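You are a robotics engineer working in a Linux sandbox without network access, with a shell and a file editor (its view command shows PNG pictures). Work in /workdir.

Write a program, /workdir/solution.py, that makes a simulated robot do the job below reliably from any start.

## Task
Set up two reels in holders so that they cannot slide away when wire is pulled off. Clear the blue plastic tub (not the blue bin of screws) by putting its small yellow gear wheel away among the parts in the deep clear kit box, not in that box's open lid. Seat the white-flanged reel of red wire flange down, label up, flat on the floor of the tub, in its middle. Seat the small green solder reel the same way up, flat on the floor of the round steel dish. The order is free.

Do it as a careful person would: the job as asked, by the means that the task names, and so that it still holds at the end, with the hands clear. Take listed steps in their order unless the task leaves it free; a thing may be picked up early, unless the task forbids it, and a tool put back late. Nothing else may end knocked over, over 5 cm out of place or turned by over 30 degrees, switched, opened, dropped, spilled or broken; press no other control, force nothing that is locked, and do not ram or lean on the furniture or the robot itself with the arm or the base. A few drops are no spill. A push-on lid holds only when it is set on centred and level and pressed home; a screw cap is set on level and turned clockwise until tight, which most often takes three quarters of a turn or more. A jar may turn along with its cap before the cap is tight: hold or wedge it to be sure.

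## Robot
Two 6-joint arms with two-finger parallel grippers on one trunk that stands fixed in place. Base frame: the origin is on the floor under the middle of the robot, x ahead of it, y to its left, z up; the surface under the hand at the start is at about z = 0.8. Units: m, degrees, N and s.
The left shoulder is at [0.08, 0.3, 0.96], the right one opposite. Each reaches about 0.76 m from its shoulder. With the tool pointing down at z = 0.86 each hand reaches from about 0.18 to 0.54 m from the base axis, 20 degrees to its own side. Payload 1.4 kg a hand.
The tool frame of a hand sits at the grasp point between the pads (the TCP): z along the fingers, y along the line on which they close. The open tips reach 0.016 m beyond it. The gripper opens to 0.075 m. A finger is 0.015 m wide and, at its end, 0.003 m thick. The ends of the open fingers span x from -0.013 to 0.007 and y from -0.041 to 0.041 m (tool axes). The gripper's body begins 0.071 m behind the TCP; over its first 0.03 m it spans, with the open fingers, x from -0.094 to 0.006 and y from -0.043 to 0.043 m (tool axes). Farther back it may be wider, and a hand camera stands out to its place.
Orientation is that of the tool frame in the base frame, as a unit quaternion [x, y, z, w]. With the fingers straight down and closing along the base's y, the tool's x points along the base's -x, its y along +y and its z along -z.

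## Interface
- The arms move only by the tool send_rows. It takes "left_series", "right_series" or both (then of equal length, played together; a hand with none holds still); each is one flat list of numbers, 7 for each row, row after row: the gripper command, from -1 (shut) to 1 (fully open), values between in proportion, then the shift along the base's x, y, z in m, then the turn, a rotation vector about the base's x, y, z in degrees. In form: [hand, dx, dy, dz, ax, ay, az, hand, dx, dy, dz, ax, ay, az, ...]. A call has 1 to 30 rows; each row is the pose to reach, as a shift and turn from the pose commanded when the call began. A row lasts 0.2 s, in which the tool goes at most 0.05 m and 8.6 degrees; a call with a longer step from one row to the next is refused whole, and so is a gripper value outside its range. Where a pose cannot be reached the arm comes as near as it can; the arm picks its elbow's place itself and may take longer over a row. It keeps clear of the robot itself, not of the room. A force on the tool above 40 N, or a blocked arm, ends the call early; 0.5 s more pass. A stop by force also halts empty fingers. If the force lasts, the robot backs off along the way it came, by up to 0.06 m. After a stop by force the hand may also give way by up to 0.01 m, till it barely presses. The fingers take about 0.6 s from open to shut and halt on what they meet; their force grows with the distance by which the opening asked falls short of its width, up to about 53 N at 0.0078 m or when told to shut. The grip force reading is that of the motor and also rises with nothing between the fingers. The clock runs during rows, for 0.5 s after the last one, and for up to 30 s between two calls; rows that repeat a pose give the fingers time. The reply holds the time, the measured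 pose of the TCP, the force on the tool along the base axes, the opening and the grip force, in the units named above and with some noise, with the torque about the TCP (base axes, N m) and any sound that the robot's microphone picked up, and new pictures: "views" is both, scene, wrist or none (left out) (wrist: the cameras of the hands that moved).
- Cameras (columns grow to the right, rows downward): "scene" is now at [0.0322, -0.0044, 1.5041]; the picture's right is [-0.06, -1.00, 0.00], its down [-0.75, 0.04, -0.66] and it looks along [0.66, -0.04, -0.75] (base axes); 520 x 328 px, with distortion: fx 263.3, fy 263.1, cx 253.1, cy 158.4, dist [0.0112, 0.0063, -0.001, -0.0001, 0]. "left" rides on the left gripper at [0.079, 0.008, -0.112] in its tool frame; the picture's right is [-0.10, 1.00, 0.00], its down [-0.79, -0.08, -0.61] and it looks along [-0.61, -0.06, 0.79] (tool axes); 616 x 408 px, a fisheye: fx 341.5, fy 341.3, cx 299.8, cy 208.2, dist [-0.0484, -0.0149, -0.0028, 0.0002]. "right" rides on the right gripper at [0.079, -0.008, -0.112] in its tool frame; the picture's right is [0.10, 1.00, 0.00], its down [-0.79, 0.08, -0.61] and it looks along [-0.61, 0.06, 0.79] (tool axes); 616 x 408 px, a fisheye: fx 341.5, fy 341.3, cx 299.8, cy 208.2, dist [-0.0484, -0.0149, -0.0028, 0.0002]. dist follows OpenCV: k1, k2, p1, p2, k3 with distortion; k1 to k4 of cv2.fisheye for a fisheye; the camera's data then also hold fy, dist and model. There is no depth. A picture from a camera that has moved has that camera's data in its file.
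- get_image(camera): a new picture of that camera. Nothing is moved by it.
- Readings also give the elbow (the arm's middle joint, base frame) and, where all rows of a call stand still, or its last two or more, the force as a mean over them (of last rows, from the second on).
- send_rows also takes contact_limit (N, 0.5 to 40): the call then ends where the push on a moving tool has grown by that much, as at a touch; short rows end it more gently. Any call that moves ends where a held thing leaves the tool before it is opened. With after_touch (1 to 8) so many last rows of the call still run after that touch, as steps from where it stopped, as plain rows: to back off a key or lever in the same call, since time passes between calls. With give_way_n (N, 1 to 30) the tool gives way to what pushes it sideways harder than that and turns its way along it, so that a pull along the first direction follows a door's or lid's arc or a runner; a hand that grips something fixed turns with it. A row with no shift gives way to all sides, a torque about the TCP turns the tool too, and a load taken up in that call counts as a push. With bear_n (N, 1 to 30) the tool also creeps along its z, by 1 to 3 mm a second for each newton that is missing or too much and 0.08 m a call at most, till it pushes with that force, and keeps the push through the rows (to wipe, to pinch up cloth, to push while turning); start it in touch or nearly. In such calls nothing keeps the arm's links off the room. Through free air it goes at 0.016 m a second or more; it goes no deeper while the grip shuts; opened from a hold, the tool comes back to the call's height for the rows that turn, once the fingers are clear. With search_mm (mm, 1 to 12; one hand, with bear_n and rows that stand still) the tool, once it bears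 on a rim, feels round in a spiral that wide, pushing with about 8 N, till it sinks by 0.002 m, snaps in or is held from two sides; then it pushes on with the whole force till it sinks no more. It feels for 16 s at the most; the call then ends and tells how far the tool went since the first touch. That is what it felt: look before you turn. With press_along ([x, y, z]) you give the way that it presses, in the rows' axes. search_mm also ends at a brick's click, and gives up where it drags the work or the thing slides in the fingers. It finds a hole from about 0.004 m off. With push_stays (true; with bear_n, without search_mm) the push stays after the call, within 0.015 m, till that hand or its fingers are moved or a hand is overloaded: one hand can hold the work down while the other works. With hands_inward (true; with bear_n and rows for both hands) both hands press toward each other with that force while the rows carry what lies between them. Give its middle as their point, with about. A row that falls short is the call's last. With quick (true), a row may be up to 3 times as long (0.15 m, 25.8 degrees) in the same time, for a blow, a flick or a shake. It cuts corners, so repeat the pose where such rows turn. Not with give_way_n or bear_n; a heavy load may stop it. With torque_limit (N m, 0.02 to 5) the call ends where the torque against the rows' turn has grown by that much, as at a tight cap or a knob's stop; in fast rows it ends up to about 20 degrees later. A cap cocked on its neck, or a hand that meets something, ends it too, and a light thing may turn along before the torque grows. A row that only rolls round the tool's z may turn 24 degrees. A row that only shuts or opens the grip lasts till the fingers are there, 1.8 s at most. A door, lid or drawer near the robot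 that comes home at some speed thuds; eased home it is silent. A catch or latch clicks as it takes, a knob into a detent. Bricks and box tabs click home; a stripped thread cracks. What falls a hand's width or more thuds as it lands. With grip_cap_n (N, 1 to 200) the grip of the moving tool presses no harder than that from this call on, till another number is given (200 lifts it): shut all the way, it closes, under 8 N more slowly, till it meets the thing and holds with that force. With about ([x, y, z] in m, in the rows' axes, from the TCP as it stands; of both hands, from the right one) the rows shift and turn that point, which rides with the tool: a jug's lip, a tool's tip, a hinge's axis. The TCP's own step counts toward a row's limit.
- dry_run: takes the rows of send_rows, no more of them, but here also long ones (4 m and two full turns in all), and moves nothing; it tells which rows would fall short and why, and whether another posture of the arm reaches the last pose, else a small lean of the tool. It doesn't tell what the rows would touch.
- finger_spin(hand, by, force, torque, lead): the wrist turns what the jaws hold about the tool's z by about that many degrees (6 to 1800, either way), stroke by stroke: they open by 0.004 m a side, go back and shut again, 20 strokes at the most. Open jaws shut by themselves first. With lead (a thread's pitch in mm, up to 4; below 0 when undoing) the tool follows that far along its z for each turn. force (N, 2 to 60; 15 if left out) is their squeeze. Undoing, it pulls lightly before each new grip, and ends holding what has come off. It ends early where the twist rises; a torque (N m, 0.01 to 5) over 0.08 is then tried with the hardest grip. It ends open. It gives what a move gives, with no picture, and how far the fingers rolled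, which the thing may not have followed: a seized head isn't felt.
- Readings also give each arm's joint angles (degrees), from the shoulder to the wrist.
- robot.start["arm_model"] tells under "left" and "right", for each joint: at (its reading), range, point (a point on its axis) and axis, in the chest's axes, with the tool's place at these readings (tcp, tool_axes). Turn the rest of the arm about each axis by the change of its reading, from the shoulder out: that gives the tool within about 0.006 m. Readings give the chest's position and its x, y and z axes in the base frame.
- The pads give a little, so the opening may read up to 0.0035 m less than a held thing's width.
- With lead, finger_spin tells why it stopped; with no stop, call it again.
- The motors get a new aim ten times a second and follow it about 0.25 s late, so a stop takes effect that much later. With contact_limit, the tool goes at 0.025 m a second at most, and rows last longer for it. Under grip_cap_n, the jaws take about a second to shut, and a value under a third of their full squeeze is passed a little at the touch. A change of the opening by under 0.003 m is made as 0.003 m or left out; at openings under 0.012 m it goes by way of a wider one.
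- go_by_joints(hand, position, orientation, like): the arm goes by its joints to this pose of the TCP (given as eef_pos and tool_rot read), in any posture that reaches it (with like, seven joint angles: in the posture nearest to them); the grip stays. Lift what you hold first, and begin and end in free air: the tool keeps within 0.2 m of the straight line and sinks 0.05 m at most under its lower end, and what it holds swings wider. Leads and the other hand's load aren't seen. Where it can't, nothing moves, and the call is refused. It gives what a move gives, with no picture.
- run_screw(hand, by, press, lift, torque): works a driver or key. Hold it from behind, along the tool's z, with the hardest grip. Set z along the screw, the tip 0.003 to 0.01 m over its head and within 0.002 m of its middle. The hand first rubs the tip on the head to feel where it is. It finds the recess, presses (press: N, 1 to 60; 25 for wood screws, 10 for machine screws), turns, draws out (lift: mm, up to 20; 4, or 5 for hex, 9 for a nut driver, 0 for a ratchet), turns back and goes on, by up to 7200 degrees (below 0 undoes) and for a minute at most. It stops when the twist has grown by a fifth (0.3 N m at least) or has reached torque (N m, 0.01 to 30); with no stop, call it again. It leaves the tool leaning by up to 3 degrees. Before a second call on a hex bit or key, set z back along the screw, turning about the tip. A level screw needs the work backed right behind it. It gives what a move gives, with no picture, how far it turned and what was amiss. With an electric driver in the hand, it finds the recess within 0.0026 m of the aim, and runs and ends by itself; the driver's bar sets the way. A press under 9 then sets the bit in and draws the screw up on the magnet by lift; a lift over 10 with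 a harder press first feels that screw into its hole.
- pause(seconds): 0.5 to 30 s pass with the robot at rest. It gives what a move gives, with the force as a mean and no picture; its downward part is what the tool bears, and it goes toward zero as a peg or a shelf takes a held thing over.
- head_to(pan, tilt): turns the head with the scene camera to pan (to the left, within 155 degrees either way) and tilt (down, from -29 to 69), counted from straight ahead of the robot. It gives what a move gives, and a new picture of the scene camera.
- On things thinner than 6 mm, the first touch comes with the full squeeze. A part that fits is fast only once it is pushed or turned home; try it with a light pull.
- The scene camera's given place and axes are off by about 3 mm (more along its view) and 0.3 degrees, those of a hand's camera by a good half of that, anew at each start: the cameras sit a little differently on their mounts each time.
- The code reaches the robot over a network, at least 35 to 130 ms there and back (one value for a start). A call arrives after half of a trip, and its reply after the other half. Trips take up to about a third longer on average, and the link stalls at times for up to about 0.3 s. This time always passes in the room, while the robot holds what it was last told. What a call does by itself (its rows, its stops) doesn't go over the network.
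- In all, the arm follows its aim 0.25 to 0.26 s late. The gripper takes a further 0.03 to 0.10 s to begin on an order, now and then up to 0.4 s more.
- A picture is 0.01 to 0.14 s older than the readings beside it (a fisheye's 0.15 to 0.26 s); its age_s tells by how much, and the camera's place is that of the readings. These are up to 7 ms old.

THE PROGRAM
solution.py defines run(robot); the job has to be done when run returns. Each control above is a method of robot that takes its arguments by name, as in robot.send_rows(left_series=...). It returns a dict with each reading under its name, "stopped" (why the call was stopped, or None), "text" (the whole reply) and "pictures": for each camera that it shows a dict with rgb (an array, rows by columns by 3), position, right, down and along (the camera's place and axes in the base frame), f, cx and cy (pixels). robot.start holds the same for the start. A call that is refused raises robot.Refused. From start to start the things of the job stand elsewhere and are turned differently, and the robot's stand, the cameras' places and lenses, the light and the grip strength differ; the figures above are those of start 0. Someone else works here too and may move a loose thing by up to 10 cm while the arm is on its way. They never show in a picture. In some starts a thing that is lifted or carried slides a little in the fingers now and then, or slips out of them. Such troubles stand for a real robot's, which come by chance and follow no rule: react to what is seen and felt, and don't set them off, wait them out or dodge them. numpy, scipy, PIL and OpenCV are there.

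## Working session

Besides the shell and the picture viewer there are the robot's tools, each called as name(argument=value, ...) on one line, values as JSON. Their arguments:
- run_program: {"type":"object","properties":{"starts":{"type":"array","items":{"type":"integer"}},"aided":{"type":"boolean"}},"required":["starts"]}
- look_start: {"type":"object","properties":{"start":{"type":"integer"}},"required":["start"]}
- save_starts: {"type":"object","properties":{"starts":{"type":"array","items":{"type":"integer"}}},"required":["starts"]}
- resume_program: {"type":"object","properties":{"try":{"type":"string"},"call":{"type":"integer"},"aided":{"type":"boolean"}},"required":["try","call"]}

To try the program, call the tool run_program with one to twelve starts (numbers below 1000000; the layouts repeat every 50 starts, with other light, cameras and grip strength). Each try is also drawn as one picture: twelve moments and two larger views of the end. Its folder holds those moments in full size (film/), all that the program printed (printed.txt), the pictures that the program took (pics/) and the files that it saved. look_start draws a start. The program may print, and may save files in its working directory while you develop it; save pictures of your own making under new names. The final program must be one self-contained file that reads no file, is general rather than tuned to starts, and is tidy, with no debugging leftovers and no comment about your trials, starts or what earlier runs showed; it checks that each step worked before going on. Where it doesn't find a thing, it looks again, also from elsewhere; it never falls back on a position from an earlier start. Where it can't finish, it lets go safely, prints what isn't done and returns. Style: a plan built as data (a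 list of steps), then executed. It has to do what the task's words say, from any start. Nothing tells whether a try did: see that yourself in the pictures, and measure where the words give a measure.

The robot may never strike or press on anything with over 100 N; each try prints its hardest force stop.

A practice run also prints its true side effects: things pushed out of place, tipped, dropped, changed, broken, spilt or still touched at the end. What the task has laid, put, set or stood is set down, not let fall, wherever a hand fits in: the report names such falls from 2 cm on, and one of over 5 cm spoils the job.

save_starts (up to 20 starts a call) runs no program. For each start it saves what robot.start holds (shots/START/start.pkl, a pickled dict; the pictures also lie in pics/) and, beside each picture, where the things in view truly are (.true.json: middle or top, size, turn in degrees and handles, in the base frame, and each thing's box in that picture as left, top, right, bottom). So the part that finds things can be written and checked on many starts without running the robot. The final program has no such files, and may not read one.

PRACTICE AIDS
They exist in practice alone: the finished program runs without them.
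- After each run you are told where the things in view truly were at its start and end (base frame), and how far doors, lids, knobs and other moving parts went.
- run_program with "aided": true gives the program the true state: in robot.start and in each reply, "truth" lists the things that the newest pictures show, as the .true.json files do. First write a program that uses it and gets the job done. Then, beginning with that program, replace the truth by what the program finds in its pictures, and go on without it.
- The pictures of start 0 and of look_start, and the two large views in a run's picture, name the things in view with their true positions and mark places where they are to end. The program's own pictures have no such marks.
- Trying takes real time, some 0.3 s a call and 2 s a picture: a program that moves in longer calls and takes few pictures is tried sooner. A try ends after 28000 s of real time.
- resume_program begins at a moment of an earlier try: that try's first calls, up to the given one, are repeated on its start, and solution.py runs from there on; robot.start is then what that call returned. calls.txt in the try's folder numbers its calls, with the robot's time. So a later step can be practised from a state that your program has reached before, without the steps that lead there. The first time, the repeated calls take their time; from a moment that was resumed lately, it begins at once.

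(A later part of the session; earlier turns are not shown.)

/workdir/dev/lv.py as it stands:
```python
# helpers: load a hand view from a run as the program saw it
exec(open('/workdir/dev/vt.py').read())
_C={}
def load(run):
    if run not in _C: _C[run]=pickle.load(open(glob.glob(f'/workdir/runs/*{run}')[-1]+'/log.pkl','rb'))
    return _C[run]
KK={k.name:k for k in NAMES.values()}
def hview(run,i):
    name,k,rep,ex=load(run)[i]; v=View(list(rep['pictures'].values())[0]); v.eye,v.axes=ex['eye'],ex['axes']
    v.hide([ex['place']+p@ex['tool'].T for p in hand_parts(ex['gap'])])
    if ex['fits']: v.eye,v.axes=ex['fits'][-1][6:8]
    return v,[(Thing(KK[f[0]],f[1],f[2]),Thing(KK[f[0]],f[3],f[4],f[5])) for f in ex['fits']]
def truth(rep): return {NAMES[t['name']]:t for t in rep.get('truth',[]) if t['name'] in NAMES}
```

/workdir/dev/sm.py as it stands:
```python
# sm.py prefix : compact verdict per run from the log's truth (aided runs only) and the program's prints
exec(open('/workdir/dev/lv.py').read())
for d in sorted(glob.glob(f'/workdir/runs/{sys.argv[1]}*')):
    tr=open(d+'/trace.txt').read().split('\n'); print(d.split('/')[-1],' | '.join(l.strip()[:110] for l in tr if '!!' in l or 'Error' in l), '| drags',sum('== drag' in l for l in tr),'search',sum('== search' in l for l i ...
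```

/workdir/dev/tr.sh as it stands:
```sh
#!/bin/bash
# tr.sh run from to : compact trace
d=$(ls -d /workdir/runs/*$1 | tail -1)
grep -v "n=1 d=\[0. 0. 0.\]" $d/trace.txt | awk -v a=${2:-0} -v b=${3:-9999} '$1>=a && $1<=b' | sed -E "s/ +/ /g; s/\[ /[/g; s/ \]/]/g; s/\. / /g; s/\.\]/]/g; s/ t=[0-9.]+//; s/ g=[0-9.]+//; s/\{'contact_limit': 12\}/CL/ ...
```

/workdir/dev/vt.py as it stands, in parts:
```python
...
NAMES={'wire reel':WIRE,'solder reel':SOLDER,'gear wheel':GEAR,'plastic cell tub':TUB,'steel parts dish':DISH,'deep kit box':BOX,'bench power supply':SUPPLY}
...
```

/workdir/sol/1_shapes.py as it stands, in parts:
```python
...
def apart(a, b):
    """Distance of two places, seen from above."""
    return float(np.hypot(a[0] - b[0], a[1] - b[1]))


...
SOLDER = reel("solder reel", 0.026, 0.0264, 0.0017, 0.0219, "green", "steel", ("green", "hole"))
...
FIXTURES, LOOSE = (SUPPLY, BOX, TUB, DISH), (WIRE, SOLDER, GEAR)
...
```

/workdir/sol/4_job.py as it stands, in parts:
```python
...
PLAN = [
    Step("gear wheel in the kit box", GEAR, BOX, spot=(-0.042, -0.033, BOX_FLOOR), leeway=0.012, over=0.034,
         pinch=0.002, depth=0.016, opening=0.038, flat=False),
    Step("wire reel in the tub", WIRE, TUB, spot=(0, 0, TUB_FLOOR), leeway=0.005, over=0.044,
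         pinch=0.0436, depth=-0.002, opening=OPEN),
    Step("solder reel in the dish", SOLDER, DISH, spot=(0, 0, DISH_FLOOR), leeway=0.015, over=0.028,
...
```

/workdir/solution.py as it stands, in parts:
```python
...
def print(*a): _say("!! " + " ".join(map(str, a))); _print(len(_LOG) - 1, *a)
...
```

```bash
cd /workdir
cp solution.py tmp/sol_012.py; cat > dev/mv.py <<'E'
# mv.py run : when things truly moved (aided)
exec(open('/workdir/dev/lv.py').read())
L=load(sys.argv[1]); last={}; only=sys.argv[2:] 
for i,(n,k,rep,ex) in enumerate(L):
    for t in rep.get('truth',[]):
        if t['name'] in NAMES and (not only or any(o in t['name'] for o in only)):
            c=np.array(t['centre']); p=last.get(t['name'])
            if p is None or np.linalg.norm(c-p[0])>.0019 or abs(t['tilt']-p[1])>3:
                print(i,t['name'][:12],np.round(c*1000).astype(int),t['tilt'],end=' | '); last[t['name']]=(c,t['tilt'])
print()
E
for s in 5 6 8 10; do python3 dev/mv.py 012_start$s tub; done; python3 dev/mv.py 012_start4 solder; W=150 dev/tr.sh 012_start4 170 236 | grep -v "n=1 " | sed -E 's/ skew=\[[^]]*\]//; s/ w=\[[^]]*\]//; s/power supply.*dish/dish/'
```

```text
0 plastic cell [480 -30 818] 0 | 25 plastic cell [481 -23 818] 0 | 
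0 plastic cell [ 480 -130  818] 0 | 24 plastic cell [ 479 -124  818] 0 | 
0 plastic cell [480 -30 818] 0 | 23 plastic cell [479 -24 818] 0 | 
0 plastic cell [530 -30 818] 0 | 22 plastic cell [532 -29 818] 0 | 23 plastic cell [532 -22 818] 0 | 
0 solder reel [454 205 813] 0 | 167 solder reel [451 205 814] 1 | 168 solder reel [449 205 818] 2 | 169 solder reel [453 205 825] 0 | 172 solder reel [450 205 828] 1 | 173 solder reel [451 205 833] 1 | 174 solder reel [453 205 845] 0 | 175 solder reel [452 205 854] 0 | 176 solder reel [453 204 863] 0 | 177 solder reel [413  68 869] 2 | 180 solder reel [377  76 845] 88 | 181 solder reel [375  77 840] 90 | 
171 held s=0.84 top=[-2.6 0.1 -1.8] up=[-15.4 0.3 -55.2] foot=[453.1 205.6 808.4] lean=0.8
171 == carry
171 best_release left cost=0.2 head=-32 tilt=16 roll=1
177 l n=10 d=[-42.5 -134.3 -5.1] err=[2.7 -0.3 10.3] at=[412 71.8 876.2] F=[-3.2 2.5 -1.6] gap=49.7 
179 held s=0.83 top=[-2.7 0.2 -2] up=[-15.6 0.3 -55.1] foot=[414.2 70.7 852.5] lean=1.0
179 see dish s=0.43/0.00 at=[406 66 793.3] moved=[-5 -5 -6.7] tit=[17 -8.4 50.1]
179 best_release left cost=0.3 head=-23 tilt=16 roll=1
179 == put
180 l n=2 d=[-8 -5.3 0] err=[2.1 -0.8 0.5] at=[406.2 65.9 876.7] F=[-6.1 3.9 -1.5] gap=50.3 
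181 !! solder reel in the dish, try 1: the solder reel slipped out of the fingers
183 l n=16 d=[-144.4 352.8 141.4] err=[1.2 -1.9 3] at=[261.3 418 1023] F=[-1.4 -2.5 -2] gap=0.0 
187 SURVEY dish [409 71 800] 0.73; wire reel [350.
187 == search
188 l n=15 d=[135 -331.8 -98.1] err=[0.5 2.4 4.1] at=[396.8 88.6 929] F=[-6.1 3.3 -2.2] gap=74.6 
190 see dish s=0.69/0.00 at=[394 72 810] moved=[-15 1 10] tit=[-5.6 -15.5 89.2]
191 l n=15 d=[-136.8 331.3 90.9] err=[-0.7 -2.2 -5.8] at=[259.4 417.7 1014.2] F=[-1.3 -2.1 -1.7] gap=74.6 
192 r n=19 d=[199.4 283.3 -100.5] err=[-1.2 -1.8 3.3] at=[459.9 -137.2 928.5] F=[-3.8 -2 -1.2] gap=75.0 
194 see tub s=0.74/0.76 at=[478.2 -129.5 802.9] moved=[-10.3 -9.9 3.9] tit=[-12.5 3.1 90.8]
195 r n=19 d=[-199.8 -282.9 91.5] err=[1.4 1.7 -6.2] at=[261.5 -418.4 1013.8] F=[0.7 1.4 -2] gap=75.0 
196 l n=15 d=[132.3 -330.9 -89.5] err=[0.3 2 4.6] at=[392 88.8 929.3] F=[-4.9 3.4 -1.6] gap=74.6 
198 see dish s=0.68/0.00 at=[395 73 810] moved=[1 1 0] tit=[-10 -11.9 89.4]
199 l n=15 d=[-132 331.1 90.7] err=[-0.2 -2.2 -2.8] at=[259.9 417.7 1017.2] F=[-2.6 -3.3 -2.2] gap=74.6 
200 r n=27 d=[401.3 241.7 -114.7] err=[2 -1.9 14.2] at=[664.8 -178.6 913.3] F=[-3.2 -0.6 2] gap=75.0 
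202 see kit box s=0.63/0.35 at=[716.4 -128.3 787.1] moved=[-17.5 4.7 -6.3] lean=1.7 tit=[-34.4 0.5 94.2]
206 r n=21 d=[-306.4 -49.7 11.6] err=[3.4 2.1 3.9] at=[359.6 -226.5 931] F=[2.5 1.9 -0.4] gap=75.0 
209 r n=13 d=[173 -1.3 -10.7] err=[-3.9 -1.1 3.4] at=[528.7 -229 923.7] F=[-4.1 -1 -0.9] gap=75.0 
212 r n=19 d=[-268.6 -191.1 96.2] err=[3.6 0.3 -4.5] at=[263.7 -419.8 1015.5] F=[0.4 -0.4 -1] gap=75.0 
213 l n=10 d=[98.3 -188.6 -92.6] err=[-2.8 2.2 3] at=[355.4 231.3 927.6] F=[-3.8 2.7 -1.2] gap=74.6 
215 == approach
215 best_grasp left cost=1.4 head=-70 tilt=15 roll=0
215 best_grasp right cost=1.0 head=58 tilt=20 roll=0
216 l n=10 d=[-95.3 188.6 92.4] err=[2.1 -3.1 -5.7] at=[262.2 416.8 1014.3] F=[-0.4 -1.1 -2.7] gap=74.6 
217 r n=20 d=[84.7 499.8 -107.1] err=[0.5 -1.5 5.5] at=[348.9 78.5 913.9] F=[-0.1 -1.7 0.2] gap=64.0 
219 see dish s=0.41/0.00 at=[404 56 803.3] moved=[9 -17 -6.7] tit=[18.8 -58.3 79.1]
219 !! solder reel in the dish, try 2: the solder reel doesn't show in the right hand's camera
220 r n=20 d=[-88.8 -498.6 106.2] err=[-2.3 2.9 -3.8] at=[257.8 -417.2 1016.2] F=[-1.6 2.2 -2.1] gap=64.0 
224 SURVEY dish [411 71 800] 0.71; wire reel [
224 == search
225 l n=14 d=[83.9 -328.3 -89.5] err=[1.5 3.5 5.1] at=[347.6 92 929.9] F=[-3.4 2.8 -2.2] gap=74.6 
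227 see dish s=0.49/0.00 at=[402 72 800] moved=[-9 1 0] tit=[-53.9 16.4 100.8]
227 == approach
227 best_grasp left cost=11.4 head=-15 tilt=30 roll=0
227 best_grasp right cost=12.9 head=-19 tilt=30 roll=0
228 l n=9 d=[11.6 -7 -44.2] err=[-0.3 -2.1 -3.3] at=[358.9 82.8 882.4] F=[2.3 -1.2 0.5] gap=63.6 
230 see dish s=0.45/0.00 at=[369 75 806.7] moved=[-33 3 6.7] tit=[11.8 -4.9 45.8]
230 !! solder reel in the dish, try 3: the solder reel doesn't show in the left hand's camera
232 l n=15 d=[-97.5 335.9 135.6] err=[-0.3 -1.3 5.8] at=[259.8 418.6 1025.8] F=[-1.2 -0.7 -1.5] gap=63.6 
236 SURVEY dish [409 71 800] 0.73; wire reel [351 
236 !! not done: solder reel in the dish (the solder reel doesn't show in the left hand's camera)
```

```bash
cd /workdir && W=150 dev/tr.sh 012_start5 12 26 | sed -E 's/ skew=\[[^]]*\]//; s/ w=\[[^]]*\]//'; grep -o "== put$" -c runs/012_start4/trace.txt; python3 - <<'E'
exec(open('/workdir/dev/lv.py').read())
L=load('012_start4')
for i in (178,180,181): print(i,L[i][2]['stopped'],L[i][2]['text'][-260:].replace('\n',' '))
E
C=120,0,480,300 python3 dev/v.py 012_start4 3 -1.2 179 190 198 219 227 230
```

```text
 12 r n=1 d=[0 0.1 -10] err=[0.2 1.6 2.9] at=[471.9 -31.5 872.6] F=[2.2 0.9 2.9] gap=38.1 
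 13 r n=1 d=[-0 -0.8 -10] err=[0.1 -0.2 0] at=[472 -32.5 862.6] F=[4.3 3 3.2] gap=38.1 
 14 r n=1 d=[-0 -0.1 -10] err=[-1.2 1.4 -0.6] at=[470.8 -31.2 852] F=[2.5 0.7 2.3] gap=38.1 
 15 r n=2 d=[1.1 -1.6 0] err=[-0.3 -0.5 -3] at=[471.6 -33.3 849] F=[1.9 2.7 0.5] gap=38.1 
 17 see tub s=0.98/0.58 at=[479.1 -31.3 800.4] moved=[1.4 -0.5 -0.1] tit=[-4.6 -0.8 13.9]
 17 see gear wheel s=0.87/0.94 at=[479.2 -31.7 804.8] moved=[0.1 -0.3 0] lean=1.5 tit=[1.9 -1 38.7]
 18 r n=1 d=[0.6 -0.2 -6] err=[0.1 -0 2.6] at=[471.9 -33.1 845.3] F=[0.7 0.3 1.2] gap=38.1 
 19 r n=1 d=[0.4 -0.1 -6] err=[0.1 0.9 0.6] at=[472.4 -32.3 839.9] F=[-3.9 -2.4 0.1] gap=38.1 
 20 r n=1 d=[0.8 -0.8 -10] err=[0 0.1 0.1] at=[473.2 -33 830] F=[-0.5 -0.3 1.7] gap=38.1 
 21 r n=1 d=[0.2 -0.3 -3.2] err=[0.4 0.7 0] at=[473.8 -32.6 826.8] F=[0.5 0.1 2.4] gap=38.1 
 23 see tub s=0.99/0.67 at=[479.8 -31.2 801.5] moved=[0.7 0 1.1] tit=[-8.6 -0.3 -9]
 23 see gear wheel s=0.87/0.83 at=[480 -31.5 804] moved=[0.1 0.2 -2] lean=2.6 tit=[-2.3 -0.8 17.9]
 24 r n=9 d=[0 0 0] err=[-0.2 0.1 -5.4] at=[473.6 -32.6 821.4] F=[1.6 0.8 5.3] gap=38.1 BEAR 
 24 == pick
 25 r n=3 d=[0 0 0] err=[2.2 0.9 0.2] at=[475.8 -31.7 821.6] F=[4 2 4.7] gap=24.0 
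 26 r n=1 d=[0 0 6] err=[0.1 -0.1 -5.7] at=[475.9 -31.8 821.9] F=[2.3 1.4 2.5] gap=24.0 
3
178 None .0, 98.7, 78.3, 89.9, -8.9] right_elbow: [0.053, -0.2961, 1.223] left joints allow a turn about the tool's z of: [120.0, -120.0] chest position: [0.0001, -0.0001, 0.96] chest axes: [[1.0, 0.0, 0.0], [0.0, 1.0, 0.0], [0.0, 0.0, 1.0]] head pan, tilt: [0.0, 54.1]
180 None .0, 98.7, 78.3, 89.9, -8.9] right_elbow: [0.053, -0.2961, 1.223] left joints allow a turn about the tool's z of: [130.0, -110.0] chest position: [0.0001, -0.0001, 0.96] chest axes: [[1.0, 0.0, 0.0], [0.0, 1.0, 0.0], [0.0, 0.0, 1.0]] head pan, tilt: [0.1, 54.1]
181 stopped in row 1 (left hand): the held thing left the tool; the commanded pose is now the measured one l's z of: [130.0, -110.0] chest position: [0.0001, -0.0001, 0.96] chest axes: [[1.0, 0.0, 0.0], [0.0, 1.0, 0.0], [0.0, 0.0, 1.0]] head pan, tilt: [0.0, 54.1] stopped in row 1 (left hand): the held thing left the tool; the commanded pose is now the measured one
```

View /workdir/tmp/m.png

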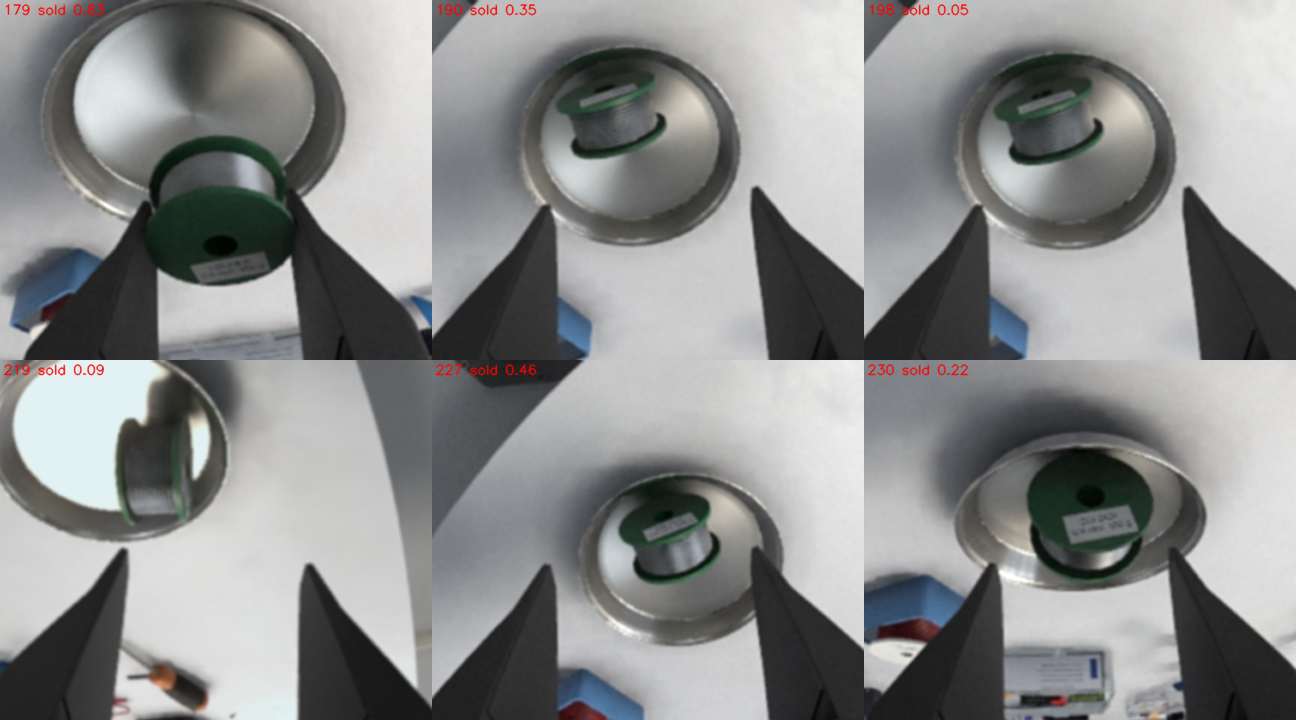

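```bash
cd /workdir && grep -l "slipped" runs/*/trace.txt; for r in 009_start0 009_start9; do grep -n slipped runs/$r/trace.txt; done; python3 - <<'E'
exec(open('/workdir/dev/lv.py').read())
for run in('009_start0','009_start9','012_start4'):
    L=load(run)
    for i,(n,k,rep,ex) in enumerate(L):
        if rep.get('stopped') and 'left the tool' in rep['stopped'] or (i>1 and rep.get('left_finger_gap',1)<.04 and .048<L[i-1][2].get('left_finger_gap',1)<.052):
            for j in range(i-5,i+2):
                r=L[j][2]; t=truth(r).get(SOLDER)
                print(run,j,L[j][0],r.get('t'),np.array(r.get('left_eef_pos',[0]))*1000,r.get('left_finger_gap'),r.get('left_grip_force'),t and (t['centre'],t['tilt'],t['yaw']),[x for x in r['text'].split('\n') if 'sound' in x or 'heard' in x or 'thud' in x])
            break
print([k for k in L[180][2]])
E
```

```text
runs/005_start0/trace.txt
runs/012_start4/trace.txt
012_start4 176 send_rows 180.5 [451.8 206.4 871. ] 0.0497 50.6 ([0.453, 0.204, 0.863], 0, 87.0) []
012_start4 177 send_rows 183.1 [412.   71.8 876.2] 0.0497 51.2 ([0.413, 0.068, 0.869], 2, 67.0) []
012_start4 178 send_rows 183.8 [412.1  72.  876.2] 0.0497 50.8 ([0.413, 0.068, 0.869], 2, 67.0) []
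012_start4 179 get_image None [0] None None ([0.413, 0.068, 0.869], 2, 67.0) []
012_start4 180 send_rows 185.2 [406.2  65.9 876.7] 0.0503 0.0 ([0.377, 0.076, 0.845], 88, 66.0) []
012_start4 181 send_rows 185.6 [406.   65.4 876.9] 0.0 39.8 ([0.375, 0.077, 0.84], 90, 66.0) []
012_start4 182 send_rows 186.4 [404.5  67.1 878.6] 0.0 38.9 ([0.375, 0.077, 0.84], 90, 66.0) []
['stopped', 'text', 't', 'left_eef_pos', 'left_tool_rot', 'left_wrist_force', 'left_moment', 'left_finger_gap', 'left_grip_force', 'left_joint angles', 'left_elbow', 'right_eef_pos', 'right_tool_rot', 'right_wrist_force', 'right_moment', 'right_finger_gap', 'right_grip_force', 'right_joint angles', 'right_elbow', "left joints allow a turn about the tool's z of", 'chest position', 'chest axes', 'head pan, tilt', 'truth', 'pictures']
```

```bash
cd /workdir && grep -n "slipped\|held" runs/005_start0/trace.txt | head; python3 dev/mv.py 005_start0; python3 dev/mv.py 009_start0 solder; python3 dev/mv.py 009_start9 solder; for r in runs/01[012]_*; do echo -n "$(basename $r): "; grep "held s" $r/trace.txt | sed -E 's/.*top=\[([^]]*)\].*/\1/' | awk '{printf "%.0f,%.0f ",$1,$3}'; echo; done | cut -c1-200
```

```text
74: 55    held s=0.99 top=[-5.5  0.2 -6.1] up=[-10.   -0.2 -56.4] foot=[ 361.  -238.5  807. ] lean=2.1
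79: 58    held s=0.99 top=[-5.5  0.2 -6.2] up=[-10.   -0.2 -56.4] foot=[419.2   1.  854.8] lean=1.3
86: 63    held s=0.99 top=[-5.1  0.3 -6.4] up=[-10.2  -0.3 -56.4] foot=[409.4  -3.7 851.3] lean=0.1
92: 68    held s=0.99 top=[-5.4 -0.  -6.4] up=[-10.   -0.2 -56.4] foot=[410.5  -2.6 851.4] lean=0.0
96: 71    held s=0.99 top=[-5.1  0.2 -6.2] up=[ -9.9  -0.3 -56.4] foot=[412.3  -0.7 818.8] lean=0.7
100: 74    held s=0.99 top=[-5.1 -0.  -6.6] up=[-10.   -0.4 -56.4] foot=[410.5  -2.9 815.4] lean=0.2
104: 77    held s=0.98 top=[-5.3 -0.2 -6.1] up=[-10.   -0.4 -56.4] foot=[411.5  -3.4 812.9] lean=0.3
108: 80    held s=0.98 top=[-5.8  0.2 -6.3] up=[-19.2  -0.8 -54. ] foot=[410.8  -2.5 810.4] lean=7.8
139:104    held s=0.83 top=[-3.9 -0.1 -2.8] up=[ -9.7   0.3 -56.5] foot=[325.4 216.1 806.3] lean=1.5
142:105 l t=118.7 n=11 d=[173.2 -68.1  35.6] w=[-1.2 -0.9 -1.3] err=[-9.   5.4 12.4] at=[486.9 154.1 877.3] F=[-0.5  0.  -0.1] gap=0.0 g=38.5  stopped in row 10 (left hand): the held thing left the tool; the commanded pose is now the measured one 
0 gear wheel [480 -80 809] 0 | 0 deep kit box [714 -85 827] 0 | 0 wire reel [ 367 -240  822] 0 | 0 plastic cell [480 -80 818] 0 | 0 solder reel [332 212 813] 0 | 0 steel parts  [501 145 815] 0 | 0 bench power  [ 561 -420  864] 0 | 21 gear wheel [ 470 -108  809] 0 | 36 gear wheel [404 -35 809] 0 | 36 plastic cell [416  -3 818] 0 | 53 wire reel [ 362 -241  830] 2 | 56 wire reel [421  -1 877] 2 | 59 wire reel [414  -5 869] 1 | 60 wire reel [411  -6 866] 0 | 61 wire reel [411  -6 872] 1 | 64 wire reel [412  -6 876] 1 | 65 wire reel [413  -5 879] 1 | 66 wire reel [413  -5 874] 1 | 69 wire reel [414  -3 842] 1 | 72 wire reel [413  -5 838] 1 | 75 wire reel [413  -5 836] 1 | 78 wire reel [415  -3 834] 7 | 81 gear wheel [399 -36 809] 0 | 81 wire reel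 [416  -5 832] 9 | 102 solder reel [325 214 822] 1 | 105 solder reel [467 158 836] 21 | 129 solder reel [465 159 848] 22 | 132 solder reel [500 146 867] 4 | 135 solder reel [495 147 851] 3 | 136 solder reel [498 146 859] 1 | 140 solder reel [501 146 848] 1 | 143 solder reel [499 145 828] 1 | 
0 solder reel [332 212 813] 0 | 264 solder reel [324 215 815] 2 | 265 solder reel [333 212 826] 0 | 268 solder reel [333 212 861] 0 | 269 solder reel [497 147 866] 1 | 272 solder reel [501 148 845] 0 | 275 solder reel [502 147 835] 0 | 278 solder reel [502 147 828] 0 | 
0 solder reel [541 233 813] 0 | 333 solder reel [536 234 814] 1 | 334 solder reel [541 233 822] 0 | 337 solder reel [543 233 850] 0 | 338 solder reel [462 129 856] 1 | 341 solder reel [455 114 853] 1 | 344 solder reel [456 112 843] 2 | 347 solder reel [456 111 828] 2 | 
010_start0: 1,10 1,9 2,9 2,8 3,7 -4,-4 -3,-4 -3,-5 -3,-4 -3,-4 -2,-3 -2,-3 -2,-3 -3,-3 -3,-3 
010_start9: 1,11 3,9 4,9 5,8 5,7 5,7 3,7 4,9 5,8 6,6 6,6 -2,-2 -2,-2 -2,-2 -2,-1 -2,-1 
011_start1: 1,10 1,9 2,8 2,7 -4,-4 -5,-4 -5,-4 -4,-4 -4,-4 -2,-2 -2,-2 -3,-1 -3,-1 -3,-0 
011_start2: -1,12 0,11 1,10 -3,-4 -3,-4 -3,-4 -3,-4 -3,-4 -0,-4 -0,-4 -1,-3 -1,-3 -1,-4 
011_start3: 2,10 2,8 3,8 4,7 -3,-3 -3,-3 -3,-3 -3,-3 -3,-4 -4,-2 -4,-2 -4,-2 -4,-2 -4,-2 -4,-2 -1,-2 -2,-1 -2,-1 -3,-0 -2,-1 -3,-0 
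011_start9: -2,12 2,10 -4,-3 -4,-3 -3,-2 -4,-2 -3,-3 -4,-3 -2,-3 -3,-3 -3,-3 -4,-2 -4,-2 
012_start10: -2,12 2,10 -3,-4 -4,-4 -4,-4 -3,-3 -3,-4 -2,-2 -3,-2 -3,-1 -3,-1 -4,-0 
012_start11: 1,8 2,7 3,6 4,6 2,6 -4,-2 -4,-3 -4,-2 -4,-2 -4,-2 -4,-2 -4,-3 -2,-2 -3,-2 -3,-2 -4,-2 -5,-0 
012_start12: 1,7 2,7 2,6 3,5 -3,-4 -3,-3 -3,-4 -3,-4 -3,-3 -3,-4 -2,-3 -2,-2 -2,-1 -2,-3 -2,-2 -2,-2 -3,-2 
012_start4: -4,13 1,10 2,9 3,8 -2,-3 -3,-3 -2,-3 -3,-3 -2,-3 -3,-2 -3,-2 
012_start5: 1,9 1,9 1,9 2,8 -3,-4 -4,-4 -4,-4 -3,-4 -3,-4 -1,-4 -2,-4 -2,-3 -2,-3 -2,-3 -2,-3 
012_start6: 0,11 1,10 1,10 4,9 2,9 -3,-4 -3,-4 -3,-4 -3,-4 -3,-4 -3,-4 -1,-1 -1,-1 -1,-1 -2,0 -2,-0 -2,0 
012_start7: 2,9 2,8 3,7 6,4 -5,-4 -5,-4 -5,-4 -5,-4 -5,-4 -2,-2 -2,-2 -2,-2 -3,-1 -3,-1 
012_start8: 1,10 1,10 2,8 4,6 -3,-4 -3,-4 -3,-4 -3,-4 -3,-4 -2,-2 -2,-2 -3,-2 -3,-2 -3,-1 
```

```bash
cd /workdir && cat > dev/jumps.py <<'E'
# jumps.py prefix... : moves of things while no hand holds anything (aided runs)
exec(open('/workdir/dev/lv.py').read())
for d in sorted(d for p in sys.argv[1:] for d in glob.glob(f'/workdir/runs/{p}*')):
    L=pickle.load(open(d+'/log.pkl','rb')); last={}; out=[]; busy=-9
    for i,(n,k,rep,ex) in enumerate(L):
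        if max(rep.get('left_grip_force',0),rep.get('right_grip_force',0))>5 : busy=i
        for t in rep.get('truth',[]):
            if t['name'] in NAMES:
                c=np.array(t['centre']); p=last.get(t['name'])
                if p is not None and apart(c,p[0])>.008 and (busy<p[1]-1 or NAMES[t['name']] in FIXTURES): out.append(f"{i} t={rep.get('t')} {t['name'][:12]} {np.round((c-p[0])*1000).astype(int)}")
                last[t['name']]=(c,i)
    print(d.split('/')[-1],' | '.join(out))
E
python3 dev/jumps.py 005 006 007 009 01
```

```text
005_start0 21 t=24.4 gear wheel [-10 -28   0] | 36 t=47.9 gear wheel [-66  73   0] | 36 t=47.9 plastic cell [-64  77   0]
006_start0 
007_start0 
007_start9 27 t=35.5 gear wheel [-13 -27   0]
009_start0 39 t=50.8 wire reel [ 58 -61   0] | 217 t=276.0 deep kit box [-64   7   0] | 223 t=282.7 deep kit box [11  3 12] | 223 t=282.7 plastic cell [7 8 0] | 224 t=289.3 deep kit box [ 11  -5 -25]
009_start9 35 t=37.8 plastic cell [-11   2   0] | 41 t=49.3 plastic cell [-10  -6   0] | 54 t=71.6 plastic cell [-12  -5   0] | 106 t=138.7 plastic cell [-15  -9   0] | 118 t=152.8 plastic cell [-16  -9   0] | 131 t=168.6 plastic cell [-15  -9   0] | 146 t=192.7 plastic cell [-9 -6  0] | 277 t=350.0 plastic cell [-7 -4  0]
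010_start0 
010_start9 
011_start1 80 t=98.2 wire reel [57 29  0]
011_start2 
011_start3 277 t=314.9 solder reel [-16 -47   0] | 278 t=315.7 solder reel [ -4 -13   0]
011_start9 
012_start10 72 t=84.2 wire reel [ 8 57  0]
012_start11 145 t=148.1 solder reel [ 9 72  0]
012_start12 
012_start4 
012_start5 
012_start6 
012_start7 
012_start8 
```

```bash
cd /workdir
python3 - <<'E'
exec(open('/workdir/dev/lv.py').read())
d=load('012_start4')[0][2]; m=d['arm_model']['left']
np.set_printoptions(precision=3)
for k in ('at','range','point','axis','tcp'): print(k,m[k])
E
grep -n "def " dev/geo.py; cat dev/res.py
```

```text
at [0.25, 26.58, 0.0, 92.97, 60.67, 89.59, -0.22]
range [[-148.0, 173.0], [-88.0, 118.0], [0.0, 0.0], [2.0, 175.0], [-88.0, 88.0], [2.0, 178.0], [-118.0, 118.0]]
point [[0.06, 0.3, -0.0409], [0.08, 0.2999, 0.0], [0.08, 0.2999, 0.0], [0.1981, 0.2994, 0.2361], [0.4408, 0.2983, 0.1675], [0.4801, 0.2982, 0.0933], [0.4404, 0.2981, 0.0582]]
axis [[0.0, 0.0, -1.0], [0.0043, 1.0, 0.0], [0.0, 0.0, 0.0], [0.0043, 1.0, 0.0], [0.0043, 1.0, 0.0], [1.0, -0.0043, -0.0039], [0.0039, 0.0072, 1.0]]
tcp [0.3959, 0.2975, -0.0726]
4:def camR(p): 
7:def proj_c(p,C):
17:def proj(p,P): return proj_c(p,(np.atleast_2d(P)-p['position'])@camR(p))
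18:def circle(c,r,n=60):
20:def rect(c,sx,sy,yaw,n=10):
24:def draw(im,uv,col,sc=1,closed=True):
26:def outlines(T):
35:def fk(m,q):
43:def ik(m,p,Rt,q0=None):
45:    def f(x):
50:def tool(yaw,tilt):
def resumed(robot, side):
    job=Job.__new__(Job); job.robot=robot; job.bench=Bench()
    class H(Hand):
        def calibrate(s,v): pass
    st=dict(robot.start); st['pictures']={side:robot.get_image(camera=side)['pictures'][side]}
    st['arm_model']=_pk.loads(ARM); st['chest position']=[0,0,.96]; robot.start=st
    h=H(robot,side); job.hands=[h]; h.offsets=[np.zeros(3)]
    return job,h
```

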